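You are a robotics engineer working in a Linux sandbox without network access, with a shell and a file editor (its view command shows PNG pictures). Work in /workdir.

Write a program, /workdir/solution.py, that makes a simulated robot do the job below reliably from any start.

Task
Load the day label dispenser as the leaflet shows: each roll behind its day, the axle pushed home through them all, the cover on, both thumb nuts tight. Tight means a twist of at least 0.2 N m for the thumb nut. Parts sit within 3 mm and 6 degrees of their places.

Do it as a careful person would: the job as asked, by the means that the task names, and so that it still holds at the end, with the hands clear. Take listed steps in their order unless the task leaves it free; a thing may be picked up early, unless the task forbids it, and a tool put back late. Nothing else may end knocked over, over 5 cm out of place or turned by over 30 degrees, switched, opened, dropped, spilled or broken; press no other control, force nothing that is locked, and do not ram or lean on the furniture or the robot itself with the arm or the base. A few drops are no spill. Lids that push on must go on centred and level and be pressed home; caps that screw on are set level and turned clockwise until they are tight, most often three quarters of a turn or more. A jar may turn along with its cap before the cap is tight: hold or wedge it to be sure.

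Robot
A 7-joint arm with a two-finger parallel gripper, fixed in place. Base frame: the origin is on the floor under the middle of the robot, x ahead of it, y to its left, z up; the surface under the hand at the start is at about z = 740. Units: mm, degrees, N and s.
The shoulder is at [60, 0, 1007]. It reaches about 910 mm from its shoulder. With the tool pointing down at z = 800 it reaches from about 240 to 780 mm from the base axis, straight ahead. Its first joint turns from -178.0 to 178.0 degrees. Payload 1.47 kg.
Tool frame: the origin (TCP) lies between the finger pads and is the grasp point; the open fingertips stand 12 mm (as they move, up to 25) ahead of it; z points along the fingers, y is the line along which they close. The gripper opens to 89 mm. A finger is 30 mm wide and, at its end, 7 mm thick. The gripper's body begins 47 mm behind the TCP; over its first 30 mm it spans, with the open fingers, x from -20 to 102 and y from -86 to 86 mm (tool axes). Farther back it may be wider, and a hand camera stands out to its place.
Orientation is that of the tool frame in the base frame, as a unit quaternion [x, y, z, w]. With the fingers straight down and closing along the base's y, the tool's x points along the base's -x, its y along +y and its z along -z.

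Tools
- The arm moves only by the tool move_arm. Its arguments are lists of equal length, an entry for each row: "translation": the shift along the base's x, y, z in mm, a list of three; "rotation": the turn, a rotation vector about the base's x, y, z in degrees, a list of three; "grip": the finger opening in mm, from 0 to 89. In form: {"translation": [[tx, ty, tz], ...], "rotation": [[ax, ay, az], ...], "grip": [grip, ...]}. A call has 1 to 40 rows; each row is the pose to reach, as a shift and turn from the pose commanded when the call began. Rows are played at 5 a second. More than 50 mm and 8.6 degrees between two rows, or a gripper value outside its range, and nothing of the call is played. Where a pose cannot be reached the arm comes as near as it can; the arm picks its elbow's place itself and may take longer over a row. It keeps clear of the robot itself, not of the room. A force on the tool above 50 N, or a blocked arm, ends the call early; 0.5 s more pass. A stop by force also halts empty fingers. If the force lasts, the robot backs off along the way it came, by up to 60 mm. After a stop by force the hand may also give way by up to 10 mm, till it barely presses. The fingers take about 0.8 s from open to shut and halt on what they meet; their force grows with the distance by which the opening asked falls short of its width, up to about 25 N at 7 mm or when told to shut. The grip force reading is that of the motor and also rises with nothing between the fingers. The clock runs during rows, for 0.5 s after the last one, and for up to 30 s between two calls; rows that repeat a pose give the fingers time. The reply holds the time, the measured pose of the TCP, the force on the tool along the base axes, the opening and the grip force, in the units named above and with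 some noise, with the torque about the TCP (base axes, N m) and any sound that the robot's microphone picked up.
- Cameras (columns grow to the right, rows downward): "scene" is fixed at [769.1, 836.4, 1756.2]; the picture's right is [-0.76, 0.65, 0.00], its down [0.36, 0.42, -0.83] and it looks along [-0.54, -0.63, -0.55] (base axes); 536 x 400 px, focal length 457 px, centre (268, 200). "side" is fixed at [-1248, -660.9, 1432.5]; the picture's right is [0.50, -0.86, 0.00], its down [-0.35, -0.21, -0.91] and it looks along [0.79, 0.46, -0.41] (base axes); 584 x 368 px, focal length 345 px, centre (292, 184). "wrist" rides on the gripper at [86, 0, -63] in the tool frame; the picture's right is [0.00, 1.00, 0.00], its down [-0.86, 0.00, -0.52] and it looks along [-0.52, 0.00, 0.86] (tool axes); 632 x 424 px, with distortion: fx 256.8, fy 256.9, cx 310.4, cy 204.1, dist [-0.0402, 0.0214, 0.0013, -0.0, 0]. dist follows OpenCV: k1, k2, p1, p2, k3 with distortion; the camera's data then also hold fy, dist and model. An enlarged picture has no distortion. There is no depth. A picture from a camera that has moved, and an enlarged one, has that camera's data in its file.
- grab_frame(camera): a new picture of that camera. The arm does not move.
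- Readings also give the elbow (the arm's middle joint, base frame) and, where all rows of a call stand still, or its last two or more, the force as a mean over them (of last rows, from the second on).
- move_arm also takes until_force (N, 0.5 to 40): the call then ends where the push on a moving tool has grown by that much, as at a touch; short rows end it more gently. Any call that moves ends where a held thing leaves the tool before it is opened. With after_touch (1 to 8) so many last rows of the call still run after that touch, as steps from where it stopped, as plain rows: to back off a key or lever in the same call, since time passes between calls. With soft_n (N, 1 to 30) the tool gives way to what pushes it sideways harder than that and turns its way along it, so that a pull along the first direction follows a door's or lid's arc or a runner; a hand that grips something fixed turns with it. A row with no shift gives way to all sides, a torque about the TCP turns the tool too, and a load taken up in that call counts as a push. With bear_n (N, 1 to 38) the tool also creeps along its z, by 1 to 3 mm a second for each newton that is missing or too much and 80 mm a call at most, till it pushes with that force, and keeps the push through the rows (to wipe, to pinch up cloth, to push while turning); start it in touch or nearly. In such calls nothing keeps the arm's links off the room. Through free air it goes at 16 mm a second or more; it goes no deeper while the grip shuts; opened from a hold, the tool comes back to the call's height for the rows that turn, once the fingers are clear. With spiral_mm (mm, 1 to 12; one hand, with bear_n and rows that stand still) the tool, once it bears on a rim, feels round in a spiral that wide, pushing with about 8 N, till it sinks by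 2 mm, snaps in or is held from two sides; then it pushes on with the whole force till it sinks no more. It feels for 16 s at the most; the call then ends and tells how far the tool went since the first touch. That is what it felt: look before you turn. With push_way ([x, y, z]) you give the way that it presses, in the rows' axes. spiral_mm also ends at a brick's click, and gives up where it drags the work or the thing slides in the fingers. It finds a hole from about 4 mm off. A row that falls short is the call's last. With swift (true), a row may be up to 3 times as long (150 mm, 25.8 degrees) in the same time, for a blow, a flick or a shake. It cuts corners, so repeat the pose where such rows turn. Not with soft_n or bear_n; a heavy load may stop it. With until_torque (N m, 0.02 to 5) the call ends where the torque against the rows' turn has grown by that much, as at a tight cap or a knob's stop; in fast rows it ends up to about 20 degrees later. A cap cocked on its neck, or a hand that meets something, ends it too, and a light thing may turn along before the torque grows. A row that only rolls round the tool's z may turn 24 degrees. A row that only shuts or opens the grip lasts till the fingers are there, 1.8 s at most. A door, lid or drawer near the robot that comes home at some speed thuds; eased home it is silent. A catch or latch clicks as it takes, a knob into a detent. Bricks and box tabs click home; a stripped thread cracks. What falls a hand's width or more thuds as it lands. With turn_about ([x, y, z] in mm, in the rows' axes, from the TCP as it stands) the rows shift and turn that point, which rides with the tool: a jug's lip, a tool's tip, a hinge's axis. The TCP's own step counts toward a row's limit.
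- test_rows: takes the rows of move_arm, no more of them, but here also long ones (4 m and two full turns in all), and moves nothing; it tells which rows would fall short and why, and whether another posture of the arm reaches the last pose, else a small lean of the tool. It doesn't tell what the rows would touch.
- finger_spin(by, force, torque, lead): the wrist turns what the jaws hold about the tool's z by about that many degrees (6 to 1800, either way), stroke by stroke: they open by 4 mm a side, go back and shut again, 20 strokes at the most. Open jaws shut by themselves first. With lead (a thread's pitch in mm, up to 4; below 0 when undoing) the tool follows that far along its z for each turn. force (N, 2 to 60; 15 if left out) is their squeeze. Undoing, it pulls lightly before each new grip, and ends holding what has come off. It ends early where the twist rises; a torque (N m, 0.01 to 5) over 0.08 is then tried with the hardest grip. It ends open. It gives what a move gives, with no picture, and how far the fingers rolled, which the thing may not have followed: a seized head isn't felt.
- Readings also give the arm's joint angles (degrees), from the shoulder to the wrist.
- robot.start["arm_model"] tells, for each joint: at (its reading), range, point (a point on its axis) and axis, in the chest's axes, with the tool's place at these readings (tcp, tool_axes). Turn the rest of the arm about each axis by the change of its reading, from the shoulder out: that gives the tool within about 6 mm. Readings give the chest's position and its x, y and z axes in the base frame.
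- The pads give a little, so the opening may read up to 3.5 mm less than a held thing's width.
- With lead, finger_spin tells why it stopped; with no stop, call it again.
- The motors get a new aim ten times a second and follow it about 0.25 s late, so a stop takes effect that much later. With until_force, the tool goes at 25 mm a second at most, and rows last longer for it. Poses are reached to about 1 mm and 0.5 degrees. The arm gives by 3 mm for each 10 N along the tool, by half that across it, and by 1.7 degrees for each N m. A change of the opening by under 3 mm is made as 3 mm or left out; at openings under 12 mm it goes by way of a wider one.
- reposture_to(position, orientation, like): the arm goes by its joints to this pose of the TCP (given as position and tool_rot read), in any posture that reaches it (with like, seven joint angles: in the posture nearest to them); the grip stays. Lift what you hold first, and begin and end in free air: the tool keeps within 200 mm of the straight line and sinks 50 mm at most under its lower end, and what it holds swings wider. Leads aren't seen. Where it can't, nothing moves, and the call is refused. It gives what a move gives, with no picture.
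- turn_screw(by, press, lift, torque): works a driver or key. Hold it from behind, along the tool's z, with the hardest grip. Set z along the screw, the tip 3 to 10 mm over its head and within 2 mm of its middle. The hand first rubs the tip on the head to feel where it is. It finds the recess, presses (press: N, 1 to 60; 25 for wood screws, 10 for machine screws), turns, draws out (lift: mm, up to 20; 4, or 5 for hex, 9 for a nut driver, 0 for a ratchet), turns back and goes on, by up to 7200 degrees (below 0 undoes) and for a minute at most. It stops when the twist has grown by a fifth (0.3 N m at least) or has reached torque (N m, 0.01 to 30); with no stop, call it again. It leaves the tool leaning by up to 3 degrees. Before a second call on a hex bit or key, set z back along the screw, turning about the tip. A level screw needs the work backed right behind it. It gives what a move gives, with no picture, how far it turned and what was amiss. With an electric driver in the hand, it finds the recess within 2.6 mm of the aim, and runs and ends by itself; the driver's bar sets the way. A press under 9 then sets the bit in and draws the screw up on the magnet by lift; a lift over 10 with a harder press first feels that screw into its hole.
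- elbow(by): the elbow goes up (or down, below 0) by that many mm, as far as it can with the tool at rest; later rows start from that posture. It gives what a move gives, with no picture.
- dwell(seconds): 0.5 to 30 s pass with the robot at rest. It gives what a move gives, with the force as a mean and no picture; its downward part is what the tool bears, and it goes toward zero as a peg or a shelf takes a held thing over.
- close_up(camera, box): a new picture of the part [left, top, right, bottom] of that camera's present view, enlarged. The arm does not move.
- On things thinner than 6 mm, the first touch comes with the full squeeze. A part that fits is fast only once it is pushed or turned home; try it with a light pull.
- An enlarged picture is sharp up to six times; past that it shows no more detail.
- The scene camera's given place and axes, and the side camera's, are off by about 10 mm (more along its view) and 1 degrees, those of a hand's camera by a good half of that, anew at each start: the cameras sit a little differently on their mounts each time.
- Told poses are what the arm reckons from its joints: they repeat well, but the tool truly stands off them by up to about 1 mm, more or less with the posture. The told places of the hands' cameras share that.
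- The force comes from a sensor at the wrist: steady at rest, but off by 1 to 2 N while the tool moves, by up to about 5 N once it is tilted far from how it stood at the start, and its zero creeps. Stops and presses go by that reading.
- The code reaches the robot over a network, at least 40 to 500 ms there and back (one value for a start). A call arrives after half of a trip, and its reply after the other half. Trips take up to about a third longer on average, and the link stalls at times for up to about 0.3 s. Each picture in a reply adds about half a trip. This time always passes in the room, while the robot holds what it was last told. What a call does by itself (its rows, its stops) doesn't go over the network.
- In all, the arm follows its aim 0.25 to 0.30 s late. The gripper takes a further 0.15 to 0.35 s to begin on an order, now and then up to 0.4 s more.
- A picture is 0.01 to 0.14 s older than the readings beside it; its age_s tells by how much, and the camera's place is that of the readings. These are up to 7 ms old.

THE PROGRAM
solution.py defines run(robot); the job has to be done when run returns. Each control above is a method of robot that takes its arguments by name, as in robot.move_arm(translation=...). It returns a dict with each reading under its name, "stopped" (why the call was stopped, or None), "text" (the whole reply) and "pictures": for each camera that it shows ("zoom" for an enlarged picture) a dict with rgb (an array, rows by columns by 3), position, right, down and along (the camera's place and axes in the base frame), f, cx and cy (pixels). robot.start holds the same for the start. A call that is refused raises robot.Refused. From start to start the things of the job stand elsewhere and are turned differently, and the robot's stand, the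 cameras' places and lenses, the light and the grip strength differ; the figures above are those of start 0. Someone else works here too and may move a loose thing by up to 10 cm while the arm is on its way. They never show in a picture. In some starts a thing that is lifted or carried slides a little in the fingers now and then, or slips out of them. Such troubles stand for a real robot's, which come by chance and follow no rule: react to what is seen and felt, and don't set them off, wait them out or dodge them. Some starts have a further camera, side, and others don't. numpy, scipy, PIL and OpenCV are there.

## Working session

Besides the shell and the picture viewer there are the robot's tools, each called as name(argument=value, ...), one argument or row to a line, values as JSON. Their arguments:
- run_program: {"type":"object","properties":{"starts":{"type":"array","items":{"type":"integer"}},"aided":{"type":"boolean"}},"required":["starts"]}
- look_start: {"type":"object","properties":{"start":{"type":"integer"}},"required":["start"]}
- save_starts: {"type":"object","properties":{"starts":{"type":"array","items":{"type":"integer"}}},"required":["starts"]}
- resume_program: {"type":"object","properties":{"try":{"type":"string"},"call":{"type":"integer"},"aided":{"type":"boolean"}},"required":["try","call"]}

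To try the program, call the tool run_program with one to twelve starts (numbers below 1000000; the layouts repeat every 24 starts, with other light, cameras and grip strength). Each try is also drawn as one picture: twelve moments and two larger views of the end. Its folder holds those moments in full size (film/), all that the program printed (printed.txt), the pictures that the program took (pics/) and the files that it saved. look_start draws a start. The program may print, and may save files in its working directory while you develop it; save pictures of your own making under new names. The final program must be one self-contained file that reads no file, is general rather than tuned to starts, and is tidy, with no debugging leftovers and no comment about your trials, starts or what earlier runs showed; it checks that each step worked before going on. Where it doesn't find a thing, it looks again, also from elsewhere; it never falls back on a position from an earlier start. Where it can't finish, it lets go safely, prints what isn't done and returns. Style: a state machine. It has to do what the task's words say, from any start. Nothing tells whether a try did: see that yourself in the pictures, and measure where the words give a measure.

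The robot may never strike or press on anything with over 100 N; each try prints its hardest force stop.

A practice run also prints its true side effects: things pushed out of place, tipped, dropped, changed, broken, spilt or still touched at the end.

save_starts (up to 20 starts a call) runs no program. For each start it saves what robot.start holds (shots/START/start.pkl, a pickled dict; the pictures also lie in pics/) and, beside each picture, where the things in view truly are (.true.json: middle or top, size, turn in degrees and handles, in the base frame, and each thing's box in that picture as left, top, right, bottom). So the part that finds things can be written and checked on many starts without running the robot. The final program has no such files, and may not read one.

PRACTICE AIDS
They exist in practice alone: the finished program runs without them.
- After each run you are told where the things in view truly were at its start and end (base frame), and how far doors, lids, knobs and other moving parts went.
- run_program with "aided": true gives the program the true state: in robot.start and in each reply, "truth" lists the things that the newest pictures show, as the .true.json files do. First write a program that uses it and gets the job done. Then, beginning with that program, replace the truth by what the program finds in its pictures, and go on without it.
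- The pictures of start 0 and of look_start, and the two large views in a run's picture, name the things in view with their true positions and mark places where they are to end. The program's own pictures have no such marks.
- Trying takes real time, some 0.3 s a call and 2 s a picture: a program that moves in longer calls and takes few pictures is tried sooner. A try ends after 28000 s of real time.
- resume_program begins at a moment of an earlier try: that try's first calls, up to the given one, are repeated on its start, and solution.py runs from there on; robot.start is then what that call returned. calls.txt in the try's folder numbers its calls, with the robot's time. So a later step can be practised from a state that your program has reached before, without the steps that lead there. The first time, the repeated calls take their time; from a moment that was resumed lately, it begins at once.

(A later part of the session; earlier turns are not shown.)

```bash
cd /workdir && ls && cat mk.sh && wc -l src/*.py && cat src/a_base.py
```

```text
__pycache__
body.py
lib0.py
mk.sh
pics
runs
shots
solution.py
src
start0
tmp
#!/bin/bash
cd /workdir/src; cat a_base.py b_view.py c_room.py d_*.py e_*.py 2>/dev/null > ../solution.py
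for f in "$@"; do cat $f.py >> ../solution.py; done
python3 -m py_compile ../solution.py
  286 src/a_base.py
  230 src/b_view.py
   61 src/c_room.py
  268 src/d_parts.py
   95 src/dev.py
   84 src/e_job.py
    6 src/h.py
   21 src/x1.py
   59 src/x2.py
   40 src/x3.py
   19 src/x4.py
   45 src/x5.py
    8 src/x6.py
 1222 total
"""Loads the day label dispenser: seven rolls, the axle, the cover and two thumb nuts.

The day strip on the dispenser gives the dispenser's frame and calibrates the
hand camera.  That frame has its origin on the table under the middle of the
axle, u along the axle toward MON, v toward the day strip and z up.  A state
machine then looks for each part, fits it, and checks it before going on.
Units: mm, degrees, N.
"""
import cv2
import numpy as np
from scipy.optimize import least_squares
from scipy.spatial.transform import Rotation

# The arm and its hand.
SHOULDER = np.array([60.0, 0.0, 1007.0])
ARM_SPAN = 641.0            # shoulder to wrist centre, with the elbow still a little bent
WRIST_BACK, WRIST_SIDE = 247.0, 76.0
LENS = np.array([86.0, 0.0, -63.0])
LENS_ALONG = np.array([-0.517, 0.0, 0.856])
TABLE_NOMINAL = 740.0
OPEN = 89.0

# The dispenser, in its own frame.
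DAYS = ('blue', 'yellow', 'red', 'brown', 'green', 'orange', 'black')
BAY_U = 93.0 - 31.0 * np.arange(7)
BASE_TOP = 20.0
LABEL_V, LABEL_Z, LABEL_HALF = 43.8, 20.4, (13.5, 9.7)
WALL_IN, WALL_OUT, WALL_HALF, WALL_TOP = 110.0, 123.5, 30.0, 77.5
BORE_Z = 46.0
STUD_U, STUD_TOP = 117.0, 95.5

# The loose parts.
ROLL_R, ROLL_HALF, CORE_R = 26.0, 12.5, 12.5
AXLE_HALF, ROD_R, KNOB_R, KNOB_LENGTH = 131.0, 5.0, 11.0, 20.0
COVER_HALF = np.array([130.0, 28.0, 3.0])
NUT_R, NUT_HALF = 13.5, 8.0

EX, EY, EZ = np.eye(3)


def unit(v):
    return v / np.linalg.norm(v, axis=-1, keepdims=True)


def wrap(angle):
    return (angle + 180.0) % 360.0 - 180.0


def turn(vector):
    """The matrix of a rotation vector in degrees."""
    return Rotation.from_rotvec(vector, degrees=True).as_matrix()


def turn_between(start, end):
    """The rotation vector, in degrees, that takes one orientation to another."""
    return Rotation.from_matrix(end @ start.T).as_rotvec(degrees=True)


def level(heading):
    """The horizontal unit vector with this heading."""
    return np.array([np.cos(np.radians(heading)), np.sin(np.radians(heading)), 0.0])


def heading_of(v):
    return float(np.degrees(np.arctan2(v[1], v[0])))


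def attitude(heading, lean=0.0, side=0.0):
    """A tool orientation: fingers down with the camera toward `heading`, then the
    fingers swung toward that heading by `lean` and to the left of it by `side`."""
    x = level(heading)
    y = np.cross(-EZ, x)
    return turn(lean * y) @ turn(side * x) @ np.column_stack([x, y, -EZ])


def split(R):
    """An orientation as the heading of the upright tool and the tilt that follows."""
    axis = np.cross(-EZ, R[:, 2])
    size = np.linalg.norm(axis)
    tilt = axis / max(size, 1e-9) * np.degrees(np.arctan2(size, -R[2, 2]))
    return heading_of((turn(-tilt) @ R)[:, 0]), tilt


def azimuth(p):
    return heading_of(p - SHOULDER)


def stretch(p, R):
    """How far the wrist centre is from the shoulder at this tool pose."""
    d = p - WRIST_BACK * R[:, 2] - SHOULDER
    along = d @ R[:, 2]
    return float(np.hypot(along, np.sqrt(max(d @ d - along ** 2, 0.0)) - WRIST_SIDE))


def wrist_roll(p, R):
    """Roughly the last joint's angle: zero with the camera facing away from the shoulder."""
    d = R.T @ (p - SHOULDER)
    return heading_of(d)


def in_reach(p, R, margin=0.0):
    d = R.T @ (p - SHOULDER)
    return (300.0 < stretch(p, R) < ARM_SPAN - margin and abs(wrist_roll(p, R)) < 155.0
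            and np.hypot(d[0], d[1]) > 170.0)


def lean_into_reach(p, R):
    """The orientation, tipped away from the shoulder as far as the reach demands."""
    axis = np.cross(level(azimuth(p)), EZ)
    for angle in np.arange(0.0, 70.0, 1.0):
        tipped = turn(angle * axis) @ R
        if stretch(p, tipped) <= ARM_SPAN:
            return tipped
    return R


def tip_ahead(opening):
    """How far the fingertips stand ahead of the TCP: they swing on 55 mm links."""
    return float(np.sqrt(55.0 ** 2 - (opening / 2.0 - 9.0) ** 2) - 29.9)


class Frame:
    """A rigid placement: `out` takes its coordinates to the parent's, `into` back."""

    def __init__(self, origin, axes):
        self.origin, self.axes = np.asarray(origin, float), np.asarray(axes, float)

    def out(self, points):
        return np.asarray(points, float) @ self.axes.T + self.origin

    def into(self, points):
        return (np.asarray(points, float) - self.origin) @ self.axes

    def carry(self, inner):
        return Frame(self.out(inner.origin), self.axes @ inner.axes)

    def holding(self, other):
        return Frame(self.into(other.origin), self.axes.T @ other.axes)

    def inverse(self):
        return Frame(self.into(np.zeros(3)), self.axes.T)

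    def moved(self, by):
        return Frame(self.origin + by, self.axes)

    def backed(self, distance):
        return self.moved(-distance * self.axes[:, 2])

    def spun(self, vector):
        """Turned about its own origin, by a rotation vector in its own axes."""
        return Frame(self.origin, self.axes @ turn(vector))

    @property
    def heading(self):
        return heading_of(self.axes[:, 0])


WORLD = Frame(np.zeros(3), np.eye(3))


def flat_frame(origin, heading):
    return Frame(origin, turn(heading * EZ))


def axis_frame(origin, axis):
    """The frame with this first axis whose second axis is level."""
    x = unit(np.asarray(axis, float))
    y = unit(np.cross(EZ, x)) if abs(x[2]) < 0.999 else unit(EY - x * x[1])
    return Frame(origin, np.column_stack([x, y, np.cross(x, y)]))


class Trouble(Exception):
    """A step did not work out; the state machine decides what follows."""


class Hand:
    """The arm and gripper, driven by absolute poses."""

    def __init__(self, robot):
        self.robot = robot
        self.grip = OPEN
        self.note(robot.start)
        self.aim_p, self.aim_R = self.p, self.R

    def note(self, reply):
        self.reply = reply
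        self.p = np.array(reply['position'], float)
        self.R = Rotation.from_quat(reply['tool_rot']).as_matrix()
        self.width = float(reply['grip_width'])
        self.force = np.array(reply.get('mean force', reply['force']), float)
        self.moment = np.array(reply['moment'], float)

    def resync(self, reply):
        """Takes over a reply after which the arm's aim is no longer the last row."""
        self.note(reply)
        self.aim_p, self.aim_R = self.p, self.R

    @property
    def frame(self):
        return Frame(self.p, self.R)

    def play(self, poses, grip=None, **options):
        """Runs through the poses; tells whether it got to the last without a stop."""
        if grip is not None:
            self.grip = float(np.clip(grip, 0.0, OPEN))
        for first in range(0, len(poses), 40):
            part = poses[first:first + 40]
            reply = self.robot.move_arm(
                translation=[(p - self.aim_p).tolist() for p, _ in part],
                rotation=[turn_between(self.aim_R, R).tolist() for _, R in part],
                grip=[self.grip] * len(part), **options)
            if reply['stopped'] or 'out of reach' in reply['text']:
                start_p, start_R = self.aim_p, self.aim_R
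                way, spin = part[-1][0] - start_p, turn_between(start_R, part[-1][1])
                self.resync(reply)
                if "row's line" in (reply['stopped'] or '') and way @ way > 0.01:
                    share = (self.p - start_p) @ way / (way @ way)
                    self.aim_p, self.aim_R = start_p + share * way, turn(share * spin) @ start_R
                return False
            self.note(reply)
            self.aim_p, self.aim_R = part[-1]
        return True

    def line(self, p=None, R=None, step=30.0, rest=0, **options):
        """Goes straight to a pose, by `step` mm a row, and stays for `rest` rows."""
        p = self.aim_p if p is None else np.asarray(p, float)
        R = self.aim_R if R is None else R
        shift, spin = p - self.aim_p, turn_between(self.aim_R, R)
        n = int(np.ceil(max(np.linalg.norm(shift) / step, np.linalg.norm(spin) / min(7.0, step), 1)))
        parts = [(i + 1) / n for i in range(n)] + [1.0] * rest
        return self.play([(self.aim_p + k * shift, turn(k * spin) @ self.aim_R) for k in parts], **options)

    def shift(self, by, **options):
        return self.line(self.aim_p + by, **options)

    def swing(self, start, end, step):
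        """Poses from one to another around the shoulder, never rolling the wrist over its end."""
        (p0, R0), (p1, R1) = start, end
        (h0, tilt0), (h1, tilt1) = split(R0), split(R1)
        a0, da = azimuth(p0), wrap(azimuth(p1) - azimuth(p0))
        roll0, roll1 = wrap(h0 - a0), wrap(h1 - a0 - da)
        r0, r1 = (np.linalg.norm((p - SHOULDER)[:2]) for p in (p0, p1))
        length = np.linalg.norm([r1 - r0, np.radians(da) * max(r0, r1), p1[2] - p0[2]])
        angle = abs(roll1 - roll0 + da) + np.linalg.norm(tilt1 - tilt0)
        n = int(np.ceil(max(length / step, angle / 6.0, 1)))
        poses = []
        for k in np.arange(1, n) / n:
            p = SHOULDER + (r0 + k * (r1 - r0)) * level(a0 + k * da)
            p[2] = p0[2] + k * (p1[2] - p0[2])
            R = turn(tilt0 + k * (tilt1 - tilt0)) @ attitude(a0 + k * da + roll0 + k * (roll1 - roll0))
            poses.append((p, lean_into_reach(p, R)))
        return poses + [(p1, R1)]

    def travel(self, p, R, height, step=40.0, grip=None):
        """Goes to a pose through free air, no lower than `height` while it goes across."""
        stops = [(self.aim_p, self.aim_R)]
        for q, Q in (stops[0], (p, R)):
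            if q[2] < height:
                above = np.array([q[0], q[1], height])
                stops.append((above, lean_into_reach(above, Q)))
        stops.append((np.asarray(p, float), R))
        poses = [stops[0]]
        for end in stops[1:]:
            for q, Q in self.swing(poses[-1], end, step):
                q0, Q0 = poses[-1]
                spin = turn_between(Q0, Q)
                n = int(np.ceil(max(np.linalg.norm(spin) / 8.0, np.linalg.norm(q - q0) / 48.0, 1)))
                poses += [(q0 + (q - q0) * k / n, turn(spin * k / n) @ Q0) for k in range(1, n + 1)]
        if not self.play(poses[1:] + poses[-1:], grip=grip):
            raise Trouble('the arm was stopped on its way: %s' % (self.reply['stopped'] or 'out of reach'))
        self.trim()

    def trim(self):
        """In free air: takes out what has crept in between the aim and the reading."""
        p, R = self.aim_p, self.aim_R
        if np.abs(self.p - p).max() > 0.75 or np.linalg.norm(turn_between(self.R, R)) > 0.35:
            self.aim_p, self.aim_R = self.p, self.R
            self.line(p, R, rest=1)

        self.line(grip=opening, rest=3)

    def feel(self):
        """The steady force on the tool."""
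        self.line(rest=2)
        return self.force
```

```bash
cd /workdir && cat src/b_view.py
```

```text
class View:
    """An enlarged picture of the hand camera, with the camera's corrected place."""

    def __init__(self, picture, tool, opening, mount, within=WORLD, tint=None):
        self.rgb = picture['rgb']
        self.f = float(picture['f'])
        self.centre = np.array([picture['cx'], picture['cy']], float) - 0.5
        left, _, right = np.linalg.svd(np.column_stack([picture[k] for k in ('right', 'down', 'along')]))
        self.told = within.holding(Frame(picture['position'], left @ right))
        self.tool, self.opening = within.holding(tool), opening
        self.remount(mount)
        self.free = self.clear_of_fingers(1.2 if mount.origin.any() else 7.0)
        smooth = cv2.GaussianBlur(self.rgb.astype(np.float32), (0, 0), 0.8)
        self.white = white_of(smooth, self.free) if tint is None else tint
        self.colour = (smooth / self.white).astype(np.float32)
        self.hue, self.sat, self.val = cv2.split(cv2.cvtColor(self.colour, cv2.COLOR_RGB2HSV))

    def remount(self, mount):
        self.camera = self.told.carry(mount)

    def project(self, points, camera=None):
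        q = (camera or self.camera).into(points)
        return q[..., :2] / np.maximum(q[..., 2:], 1.0) * self.f + self.centre

    def rays(self, pixels):
        q = (np.asarray(pixels, float) - self.centre) / self.f
        return unit(np.concatenate([q, np.ones_like(q[..., :1])], -1) @ self.camera.axes.T)

    def on_level(self, pixels, z):
        """Where the pixels' rays meet the level plane at height z."""
        rays = self.rays(pixels)
        return self.camera.origin + rays * (z - self.camera.origin[2]) / np.minimum(rays[..., 2:], -1e-3)

    def scale_at(self, point):
        """Pixels to the millimetre at a point."""
        return self.f / max(self.camera.into(point)[2], 1.0)

    def outline(self, points):
        """The mask of the convex outline of a set of points."""
        mask = np.zeros(self.rgb.shape[:2], np.uint8)
        pixels = np.clip(self.project(points), -4000, 4000)
        cv2.fillConvexPoly(mask, cv2.convexHull(np.round(pixels * 4).astype(np.int32)), 1, shift=2)
        return mask.astype(bool)

    def clear_of_fingers(self, margin):
        tip, inner = tip_ahead(self.opening), self.opening / 2.0
        blocks = [((-20, 20), (-52, 52), (-75, -47))]
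        for s in (-1, 1):
            blocks.append(((-15, 15), (s * inner, s * (inner + 7)), (tip - 42, tip)))
            blocks.append(((-8, 8), (s * inner, s * (inner + 13)), (tip - 42, tip - 8)))
            blocks.append(((-15, 15), (s * min(inner - 2, 14), s * (inner + 42)), (tip - 80, tip - 56)))
            blocks.append(((-15, 15), (s * (inner - 3), s * (inner + 24)), (tip - 58, tip - 38)))
        free = np.ones(self.rgb.shape[:2], bool)
        for spans in blocks:
            free &= ~self.outline(self.tool.out(corners(*[(min(a) - margin, max(a) + margin) for a in spans])))
        return free

    def sample(self, image, pixels):
        """The image at the pixels (rows by columns by 2); NaN where it does not show the scene."""
        pixels = np.clip(pixels, -10, 5000).astype(np.float32)
        x, y = pixels[..., 0], pixels[..., 1]
        values = cv2.remap(image.astype(np.float32), x, y, cv2.INTER_LINEAR)
        seen = cv2.remap(self.free.astype(np.float32), x, y, cv2.INTER_LINEAR) > 0.99
        values[~seen] = np.nan
        return values

    def hued(self, middle, width):
        return bell(wrap(self.hue - middle), 0.0, width)

    def plan(self, image, frame, us, vs, z):
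        """The image as laid flat on the plane z of a frame; rows follow vs, columns us."""
        u, v = np.meshgrid(us, vs)
        return self.sample(image, self.project(frame.out(np.dstack([u, v, np.full_like(u, z)]))))


def corners(xs, ys, zs):
    return np.array([(x, y, z) for x in xs for y in ys for z in zs], float)


def bell(x, middle, width):
    return np.exp(-0.5 * ((x - middle) / width) ** 2)


def ramp(x, low, high):
    return np.clip((x - low) / (high - low), 0.0, 1.0)


def white_of(rgb, free):
    """The colour of a picture's bright neutral surfaces, which is mostly the table's."""
    top, low = rgb.max(2), rgb.min(2)
    plain = free & (top - low < 0.22 * top) & (top < 253)
    if plain.sum() < 500:
        return np.full(3, 230.0)
    plain &= top >= np.percentile(top[plain], 60)
    return np.median(rgb[plain], axis=0)


HUES = {'blue': (220, 16), 'yellow': (55, 10), 'red': (358, 9), 'green': (135, 18), 'orange': (27, 9)}


def label_maps(view):
    """How much each pixel looks like each of the brightly coloured day labels."""
    return {name: view.hued(*hue) * ramp(view.sat, 0.1, 0.3) for name, hue in HUES.items()}


def find_strip(view, centre, half, headings, res):
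    """Searches around `centre` for the row of day labels: (score, the dispenser's frame)."""
    ground = flat_frame(centre, 0.0)
    steps = np.arange(-half, half + res / 2, res)
    size = max(3, int(14 / res) | 1)
    maps = {}
    for name, image in label_maps(view).items():
        flat = np.nan_to_num(view.plan(image, ground, steps, steps, BASE_TOP))
        maps[name] = np.log(cv2.blur(flat, (size, size)) + 0.03)
    best = (-np.inf, None)
    for heading in headings:
        total = 0.0
        for name, image in maps.items():
            dx, dy, _ = BAY_U[DAYS.index(name)] * level(heading) / res
            total = total + cv2.warpAffine(image, np.array([[1, 0, -dx], [0, 1, -dy]]), image.shape[::-1],
                                           borderValue=np.log(0.03))
        total = cv2.GaussianBlur(total, (0, 0), 2.5 / res)
        row, col = np.unravel_index(total.argmax(), total.shape)
        if total[row, col] > best[0]:
            origin = ground.out([steps[col], steps[row], 0.0]) - LABEL_V * level(heading + 90)
            best = (total[row, col], flat_frame(origin, heading))
    return float(np.exp(best[0] / len(maps))), best[1]


def steps_along(profiles, offsets, span):
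    """For each row of profiles, where it rises most steeply and by how much."""
    slope = np.nan_to_num(profiles[:, 2 * span:] - profiles[:, :-2 * span], nan=-1e3)
    peak = np.clip(slope.argmax(1), 1, slope.shape[1] - 2)
    rows = np.arange(len(slope))
    before, at, after = (slope[rows, peak + k] for k in (-1, 0, 1))
    fine = np.clip(0.5 * (after - before) / np.maximum(2 * at - before - after, 1e-6), -1, 1)
    inside = (at >= before) & (at >= after) & (np.minimum(before, after) > -1e3)
    return offsets[peak + span] + fine * (offsets[1] - offsets[0]), np.where(inside, at, 0.0)


def label_edges(view, frame, reach):
    """Measures the labels' borders: their points and normals, the pixel normals and the pixels found."""
    points, normals = [], []
    for u in BAY_U:
        for s in (-1, 1):
            for k in np.linspace(-0.75, 0.75, 5):
                points += [(u + s * LABEL_HALF[0], LABEL_V + k * LABEL_HALF[1], LABEL_Z),
                           (u + k * LABEL_HALF[0], LABEL_V + s * LABEL_HALF[1], LABEL_Z)]
                normals += [s * EX, s * EY]
    points, normals = np.array(points), np.array(normals)
    offsets = np.arange(-reach - 0.6, reach + 0.65, 0.1)
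    darkest = cv2.GaussianBlur(view.rgb.min(2).astype(np.float32), (0, 0), 0.7)
    profiles = view.sample(darkest, view.project(frame.out(points[:, None] + offsets[:, None] * normals[:, None])))
    found, strength = steps_along(profiles, offsets, 5)
    good = (strength > 18) & np.isfinite(profiles).all(1) & ~behind_walls(frame.into(view.camera.origin), points)
    hits = points + found[:, None] * normals
    pixels = view.project(frame.out(hits))
    tangent = unit(view.project(frame.out(hits + np.cross(EZ, normals))) - pixels)
    across = tangent[:, ::-1] * [1, -1] / view.scale_at(frame.out([0, LABEL_V, BASE_TOP]))
    return points[good], normals[good], across[good], pixels[good]


def behind_walls(eye, points, margin=4.0):
    """Which of the points (dispenser frame) an end wall hides from the eye."""
    k = np.linspace(0.03, 0.6, 40)[:, None, None]
    u, v, z = np.abs(points + k * (eye - points)).transpose(2, 0, 1)
    return ((u > WALL_IN - margin) & (u < WALL_OUT + margin) & (v < WALL_HALF + margin)
            & (z < WALL_TOP + margin)).any(0)


def calibrate(views, guesses):
    """Fits the camera's mount and the dispenser's frame to the label borders in all views."""
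    start = guesses[0]

    def unpack(x):
        return (Frame(x[:3], turn(x[3:6])), flat_frame(start.origin + x[6:9], start.heading + x[9]),
                x[11:].reshape(-1, 3))

    def misfit(x):
        mount, frame, wobble = unpack(x)
        parts = []
        for view, (points, normals, across, pixels), off in zip(views, edges, wobble):
            seen = view.project(frame.out(points + x[10] * normals) + off, view.told.carry(mount))
            parts.append(((seen - pixels) * across).sum(1) / 0.2)
        height = (frame.origin[2] - TABLE_NOMINAL) / 1.0
        return np.concatenate(parts + [x[:3] / 6.0, x[3:6] / 0.8, [height], wobble.ravel() / 0.08])

    x = np.zeros(11 + 3 * len(views))
    for reach in (3.0, 1.5, 1.0):
        edges = [label_edges(view, guess, reach) for view, guess in zip(views, guesses)]
        x = least_squares(misfit, x, loss='soft_l1', x_scale='jac', max_nfev=25).x
        mount, frame, wobble = unpack(x)
        for view in views:
            view.remount(mount)
        guesses = [frame] * len(views)
    count = sum(len(e[0]) for e in edges)
    error = float(np.median(np.abs(misfit(x)[:count]))) * 0.2 if count else np.inf
    return mount, frame, error, count


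class Eye:
    """The hand camera."""

    def __init__(self, robot, hand):
        self.robot, self.hand = robot, hand
        self.mount, self.within, self.tint = WORLD, WORLD, None
        picture = robot.start['pictures']['wrist']
        self.size = np.array(picture['rgb'].shape[1::-1], float)
        self.f, self.centre = picture['f'], np.array([picture['cx'], picture['cy']])
        self.in_tool = hand.frame.holding(View(picture, hand.frame, hand.width, self.mount).told)

    def look(self, points=None):
        """A picture, enlarged to the given points if there are any."""
        low, high = np.zeros(2), self.size
        if points is not None:
            q = self.hand.frame.carry(self.in_tool).carry(self.mount).into(self.within.out(points))
            q = q[:, :2] / np.maximum(q[:, 2:], 1.0)
            pixels = np.clip(q * (1 - 0.02 * np.minimum((q ** 2).sum(1), 1.5))[:, None] * self.f + self.centre, 0, self.size)
            part = np.clip((np.ptp(pixels, axis=0) / self.size).max(), 1 / 6.0, 1.0)
            low = np.clip((pixels.min(0) + pixels.max(0) - part * self.size) / 2, 0, (1 - part) * self.size)
            high = low + part * self.size
        reply = self.robot.close_up(camera='wrist', box=[int(k) for k in (*low, *high)])
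        return View(reply['pictures']['zoom'], self.hand.frame, self.hand.width, self.mount, self.within, self.tint)


def viewpoint(target, distance, R, off_axis=0.0):
    """The TCP that shows the target at this distance, `off_axis` degrees clear of the picture's middle."""
    return target - R @ (LENS + distance * turn(off_axis * EY) @ LENS_ALONG)
```

```bash
cd /workdir && cat src/c_room.py src/d_parts.py
```

```text
def outside(excess):
    """The signed distance to a box, from how far a point lies beyond it along each axis."""
    return np.linalg.norm(np.maximum(excess, 0.0), axis=-1) + np.minimum(excess.max(-1), 0.0)


def block(us, vs, zs):
    low, high = np.array([us, vs, zs], float).T
    return lambda points: outside(np.abs(points - (low + high) / 2) - (high - low) / 2)


def leaflet_distance(points):
    """The room behind the dispenser that is left to the leaflet on its easel."""
    face = (points[..., 1] + 140.0) * 0.83 + points[..., 2] * 0.56
    return np.maximum(np.maximum(face, points[..., 2] - 275.0), -400.0 - points[..., 0])


FIXTURES = [block((-122.5, 122.5), (-36, 56), (0, BASE_TOP)),
            block((-WALL_IN, WALL_IN), (-22.5, 22.5), (0, 36)),
            block((WALL_IN, WALL_OUT), (-WALL_HALF, WALL_HALF), (0, WALL_TOP)),
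            block((-WALL_OUT, -WALL_IN), (-WALL_HALF, WALL_HALF), (0, WALL_TOP)),
            block((STUD_U - 3, STUD_U + 3), (-3, 3), (0, STUD_TOP)),
            block((-STUD_U - 3, -STUD_U + 3), (-3, 3), (0, STUD_TOP)),
            block((-400, -179), (-86, 65), (0, 5)),                             # the rolls' tray
            *[block((-396, -183), (v - 2, v + 2), (0, 14)) for v in (-73, -30, 12, 56)],
            block((-75, 75), (-107, -91), (0, 5)),                              # the cover's rest
            *[block((u - 5, u + 5), (-136, -66), (0, 12)) for u in (-80, 80)],
            block((-75, 75), (93, 109), (0, 5)),                                # the axle's rest
            *[block((u - 6, u + 6), (89, 113), (0, 22)) for u in (-80, 80)],
            leaflet_distance,
            lambda points: points[..., 2] + 0.5]


def skin(xs, ys, zs, gap):
    """Points over the surface of a box."""
    spans = [np.linspace(a, b, int(np.ceil(abs(b - a) / gap)) + 1) for a, b in (xs, ys, zs)]
    grid = np.stack(np.meshgrid(*spans, indexing='ij'), -1)
    inner = np.zeros(grid.shape[:3], bool)
    inner[1:-1, 1:-1, 1:-1] = True
    return grid[~inner]


HAND_BODY = np.vstack([skin((-20, 20), (-50, 50), (-77, -47), 8), skin((-30, 30), (-52, 52), (-110, -77), 12),
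                       skin((-52, 42), (-45, 45), (-150, -90), 14), skin((-45, 45), (-58, 45), (-290, -150), 22),
                       skin((70, 104), (-16, 16), (-84, -48), 8), skin((35, 80), (-8, 8), (-120, -78), 12)])


def hand_points(opening):
    """Points over the gripper and wrist, in the tool frame."""
    tip, inner = tip_ahead(opening), opening / 2.0
    finger = [skin((-15, 15), (inner, inner + 7), (tip - 42, tip), 4)]
    for up, out in ((8, 12), (18, 14), (30, 18), (42, 23), (54, 28), (62, 37), (70, 45), (85, 42)):
        finger.append(skin((-8, 8), (inner + 7, inner + out), (tip - up, tip - up), 6))
    finger = np.vstack(finger)
    return np.vstack([finger, finger * [1, -1, 1], HAND_BODY])


def clearance(points, obstacles):
    """How far points of the dispenser frame stay from the obstacles."""
    return min(float(distance(points).min()) for distance in obstacles)


def lathe(*rings):
    """Points on circles about the first axis, each given as (place along it, radius)."""
    a = np.linspace(0.0, 2 * np.pi, 60, endpoint=False)
    return np.vstack([np.column_stack([np.full(len(a), x), r * np.cos(a), r * np.sin(a)]) for x, r in rings])


class Solid:
    """A convex piece of a part: a body of revolution about the first axis, or a box."""

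    def __init__(self, points):
        self.points = points
        self.round = len(points) > 8
        low, high = points.min(0), points.max(0)
        self.middle, self.half = (low + high) / 2, (high - low) / 2

    def distance(self, points):
        q = np.abs(points - self.middle)
        if self.round:
            return outside(np.stack([q[..., 0], np.hypot(q[..., 1], q[..., 2])], -1) - self.half[:2])
        return outside(q - self.half)

    def outline(self, eye, gap):
        """Points along its outline as seen from the eye, and the outline's direction at each."""
        rays = unit(self.points - eye)
        facing = axis_frame(eye, rays.mean(0)).into(self.points)
        flat = (facing[:, 1:] / np.maximum(facing[:, :1], 1.0) * 1000.0).astype(np.float32)
        order = cv2.convexHull(flat, clockwise=False, returnPoints=False).ravel()
        loop = self.points[np.append(order, order[0])]
        run = np.append(0.0, np.cumsum(np.linalg.norm(np.diff(loop, axis=0), axis=1)))
        places = np.arange(gap / 2, run[-1], gap)
        piece = np.searchsorted(run, places) - 1
        along = unit(np.diff(loop, axis=0))[piece]
        return loop[piece] + along * (places - run[piece])[:, None], along


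SHAPES = {
    'roll': [Solid(lathe((-ROLL_HALF, ROLL_R), (ROLL_HALF, ROLL_R)))],
    'axle': [Solid(lathe((-AXLE_HALF, KNOB_R - 1.5), (1.5 - AXLE_HALF, KNOB_R), (KNOB_LENGTH - AXLE_HALF, KNOB_R))),
             Solid(lathe((KNOB_LENGTH - AXLE_HALF, ROD_R), (AXLE_HALF - 5.0, ROD_R), (AXLE_HALF, 3.0)))],
    'cover': [Solid(corners(*[(-half, half) for half in COVER_HALF]))],
    'nut': [Solid(lathe((-NUT_HALF, NUT_R), (NUT_HALF, NUT_R)))],
}


class Part:
    """A loose part and its pose in the dispenser's frame, as far as that is known."""

    def __init__(self, kind, name):
        self.kind, self.name = kind, name
        self.pose = None
        self.fitted = False

    @property
    def solids(self):
        return SHAPES[self.kind]

    @property
    def points(self):
        return np.vstack([solid.points for solid in self.solids])

    def distance(self, points, pose=None):
        inside = (pose or self.pose).into(points)
        return np.min([solid.distance(inside) for solid in self.solids], axis=0)

    def likeness(self, view):
        """How much each pixel looks like this part; it falls by about one across its outline."""
        if self.kind == 'cover':
            gleam = ramp(view.rgb.min(2).astype(np.float32), 232.0, 248.0) * ramp(view.val, 1.04, 1.12)
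            return np.maximum(view.hued(213, 25) * ramp(view.sat, 0.03, 0.17) * ramp(view.val, 0.4, 0.6), gleam)
        if self.kind != 'roll':
            return -np.log(view.val + 0.1)
        if self.name == 'black':
            red, green, blue = cv2.split(view.colour)
            tinge = np.maximum(np.abs(green - red), np.abs(blue - green) - 0.03) / (view.val + 0.08)
            return ramp(view.val, 0.75, 0.4) * ramp(tinge, 0.2, 0.06)
        return view.hued(*ROLL_HUES[self.name]) * ramp(view.sat, *((0.3, 0.55) if self.name == 'blue' else (0.1, 0.35)))


ROLL_HUES = dict(HUES, brown=(23, 10))


def hidden(points, eye, obstacles, skip=0.0):
    """Which points have an obstacle between them and the eye, farther off than `skip`."""
    way = eye - points
    steps = np.arange(skip + 1.0, 150.0, 4.0)[:, None, None]
    along = points + np.minimum(steps, np.linalg.norm(way, axis=1)[:, None]) * unit(way)
    return np.any([(distance(along) < 0.8).any(0) for distance in obstacles], axis=0) if obstacles else np.zeros(len(points), bool)


def outline_edges(view, image, part, pose, reach, obstacles):
    """Looks for the part's outline near where the pose puts it.

    Gives, for the outline's visible points: the points, the outward direction in
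    the picture (per mm), the pixel of the steepest fall of `image`, and that fall.
    """
    eye = pose.into(view.camera.origin)
    points, along = [], []
    for solid in part.solids:
        p, t = solid.outline(eye, max(2.0, solid.half.max() / 40.0))
        alone = ~hidden(p, eye, [other.distance for other in part.solids if other is not solid])
        points.append(p[alone])
        along.append(t[alone])
    points, along = np.vstack(points), np.vstack(along)
    places = pose.out(points)
    pixels = view.project(places)
    keep = np.isfinite(view.sample(image, pixels[None])[0]) & (view.camera.into(places)[:, 2] > 20.0)
    keep[keep] = ~hidden(places[keep], view.camera.origin, obstacles, 3.0)
    points, along, places, pixels = points[keep], along[keep], places[keep], pixels[keep]
    if not len(points):
        return points, pixels, pixels, np.zeros(0)
    normals = unit(view.project(pose.out(points + 0.2 * along)) - pixels)[:, ::-1] * [1, -1]
    scale = view.f / view.camera.into(places)[:, 2:]
    span = max(0.12 * reach, 1.5 / np.median(scale))
    offsets = np.arange(-reach - span, reach + 1.1 * span, span / 4.0)
    profiles = view.sample(image, pixels[:, None] + offsets[:, None] * (normals * scale)[:, None])
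    found, fall = steps_along(-profiles, offsets, 4)
    return points, normals / scale, pixels + found[:, None] * normals * scale, fall


def fit_outline(part, pose, views, spread, reaches, obstacles=(), axes=np.eye(3), images=None):
    """Moves the part until its outline lies on the edges in the views.

    `spread` tells how far it may be off: mm along and degrees about the `axes`.
    Gives the pose and the share of the visible outline that was found there.
    """
    images = images or [part.likeness(view) for view in views]
    spread = np.asarray(spread, float)

    def placed(x):
        return Frame(pose.origin + axes @ x[:3], turn(axes @ x[3:]) @ pose.axes)

    def gaps(x):
        at = placed(x)
        return np.concatenate([((view.project(at.out(points)) - pixels) * normals).sum(1)
                               for view, (points, normals, pixels, _) in zip(views, edges)])

    x = np.zeros(6)
    for reach in reaches:
        edges = [outline_edges(view, image, part, placed(x), reach, obstacles) for view, image in zip(views, images)]
        fall = np.concatenate([edge[3] for edge in edges])
        if len(fall) < 12:
            return pose, 0.0
        slack = 0.1 + 0.2 * reach
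        weight = ramp(fall, 0.03, 0.3)
        for _ in range(3):
            root = np.sqrt(weight / (1.0 + (gaps(x) / slack) ** 2)) / max(slack, 0.5)
            x = least_squares(lambda x: np.append(root * gaps(x), x / spread), x, max_nfev=3).x
    near = max(0.6, 1.0 / min(view.scale_at(pose.origin) for view in views))
    return placed(x), float(np.mean((fall > 0.08) & (np.abs(gaps(x)) < near)))


def work_area(view):
    """The pixels that look steeply enough at the table around the dispenser, less its day strip."""
    rows, cols = np.indices(view.free.shape)
    pixels = np.dstack([cols, rows])
    u, v, _ = view.on_level(pixels, 0.0).transpose(2, 0, 1)
    strip = view.outline(corners((-112, 112), (LABEL_V - 12, LABEL_V + 12), (LABEL_Z,)))
    return view.free & ~strip & (view.rays(pixels)[..., 2] < -0.72) & (u > -560) & (u < 310) & (v > -185) & (v < 430)


def patches(view, mask, smallest):
    """The convex outlines of a mask's patches, without lines and specks under `smallest` mm."""
    scale = view.f / view.camera.origin[2]

    def disc(size):
        return cv2.getStructuringElement(cv2.MORPH_ELLIPSE, (int(size * scale) | 1,) * 2)

    mask = cv2.morphologyEx(mask.astype(np.uint8), cv2.MORPH_CLOSE, disc(5.0))
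    outlines, _ = cv2.findContours(mask, cv2.RETR_EXTERNAL, cv2.CHAIN_APPROX_SIMPLE)
    mask = cv2.morphologyEx(cv2.drawContours(mask, outlines, -1, 1, -1), cv2.MORPH_OPEN, disc(smallest))
    outlines, _ = cv2.findContours(mask, cv2.RETR_EXTERNAL, cv2.CHAIN_APPROX_SIMPLE)
    return [cv2.convexHull(outline).astype(np.float32) for outline in outlines if cv2.contourArea(outline) > 10]


def centre_of(outline):
    m = cv2.moments(outline)
    return np.array([m['m10'], m['m01']]) / m['m00']


def match_patch(view, points, patch, stances):
    """The stance (height, axis) in which a convex body covers a patch best: (overlap, pose)."""
    best, middle = (0.0, None), centre_of(patch)
    for height, axis in stances:
        pose = axis_frame(view.on_level(middle, height), axis)
        shape = cv2.convexHull(view.project(pose.out(points)).astype(np.float32))
        shift = middle - centre_of(shape)
        shared = cv2.intersectConvexConvex(shape + shift.astype(np.float32), patch)[0]
        overlap = shared / (cv2.contourArea(shape) + cv2.contourArea(patch) - shared)
        if overlap > best[0]:
            best = (overlap, Frame(view.on_level(middle + shift, height), pose.axes))
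    return best


def stances(flat, *on_edge):
    return [(flat, EZ)] + [(height, level(heading)) for height in on_edge for heading in range(-90, 90, 10)]


def spot_roll(view, area, part):
    """The best match for a roll in an overview: (overlap, pose)."""
    best = (0.0, None)
    for patch in patches(view, area & (part.likeness(view) > 0.4), 10.0):
        inside = cv2.fillConvexPoly(np.zeros(area.shape, np.uint8), patch.astype(np.int32), 1).astype(bool)
        if part.name in ('brown', 'orange'):
            bright = np.percentile(view.val[inside & (view.sat > 0.15)], 70) * view.white[1] / white_of(view.rgb, area)[1]
            if (bright > 0.88) != (part.name == 'orange'):
                continue
        best = max(best, match_patch(view, part.points, patch, stances(ROLL_HALF, 28.0, BORE_Z)), key=lambda m: m[0])
    return best


def dark_patches(view, area):
    table = np.median(view.val[area & (view.sat < 0.1)])
    tray = view.outline(corners((-402, -177), (-88, 67), (0, 5))) & (view.hued(190, 25) * view.sat > 0.15)
    return patches(view, area & ~tray & (view.val < 0.56 * table), 13.0)


def spot_axle(view, area, patches):
    """The best match for the axle, a knob with a dark-flanked rod: (score, pose)."""
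    best = (0.0, None)
    knob = SHAPES['axle'][0]
    shade = np.log(view.val + 0.1)
    headings = np.radians(np.arange(0.0, 360.0, 0.5))[:, None]
    along = np.arange(16.0, 240.0, 4.0)
    for patch in patches:
        overlap, pose = match_patch(view, knob.points - knob.middle, patch, stances(KNOB_R, KNOB_R))
        if overlap < 0.55:
            continue

        def lane(side):
            x, y = along * np.cos(headings) - side * np.sin(headings), along * np.sin(headings) + side * np.cos(headings)
            return view.sample(shade, view.project(pose.origin + np.dstack([x, y, np.broadcast_to(-0.023 * along, x.shape)])))

        flanks = [lane(s * 12.0) - np.minimum(lane(s * 3.0), lane(s * 5.5)) for s in (-1, 1)]
        evidence = np.minimum(*flanks)
        seen = np.isfinite(evidence).mean(1) > 0.55
        score = np.where(seen, np.mean(np.nan_to_num(np.clip(evidence / 0.12, -1, 1), nan=0.4), axis=1), 0.0)
        score = np.convolve(np.tile(score, 3), np.ones(3) / 3, 'same')[len(score):-len(score)]
        if score.max() > best[0]:
            axis = unit(level(np.degrees(headings[score.argmax(), 0])) - 0.023 * EZ)
            best = (score.max(), axis_frame(pose.origin - knob.middle[0] * axis, axis))
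    return best


def spot_nuts(view, patches):
    """The matches for thumb nuts, best first: (overlap, pose)."""
    found = [match_patch(view, SHAPES['nut'][0].points, patch, stances(NUT_HALF, NUT_R)) for patch in patches]
    return sorted([match for match in found if match[0] > 0.7], key=lambda match: -match[0])


def spot_cover(view, area, part):
    """The best match for the cover, a bluish rectangle: (score, pose)."""
    image = part.likeness(view) * ramp(view.sat, 0.45, 0.3)
    image[view.outline(corners((-WALL_OUT, WALL_OUT), (-30, 30), (0, 60)))] = 0.0
    image[~area] = 0.0
    res, steps = 2.0, np.arange(-330.0, 331.0, 2.0)
    best = (0.0, None)
    for heading in np.arange(-90.0, 90.0, 2.0):
        frame = flat_frame(view.camera.origin * [1, 1, 0], heading)
        flat = np.nan_to_num(view.plan(image, frame, steps, steps, 16.0))
        inner = (2 * COVER_HALF[:2] / res).astype(int) | 1
        sums = [cv2.boxFilter(flat, -1, tuple(map(int, size)), normalize=False) for size in (inner, inner + 8)]
        score = (2 * sums[0] - sums[1]) / inner.prod()
        row, col = np.unravel_index(score.argmax(), score.shape)
        if score[row, col] > best[0]:
            best = (score[row, col], Frame(frame.out([steps[col], steps[row], 15.0]), frame.axes))
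    return best
```

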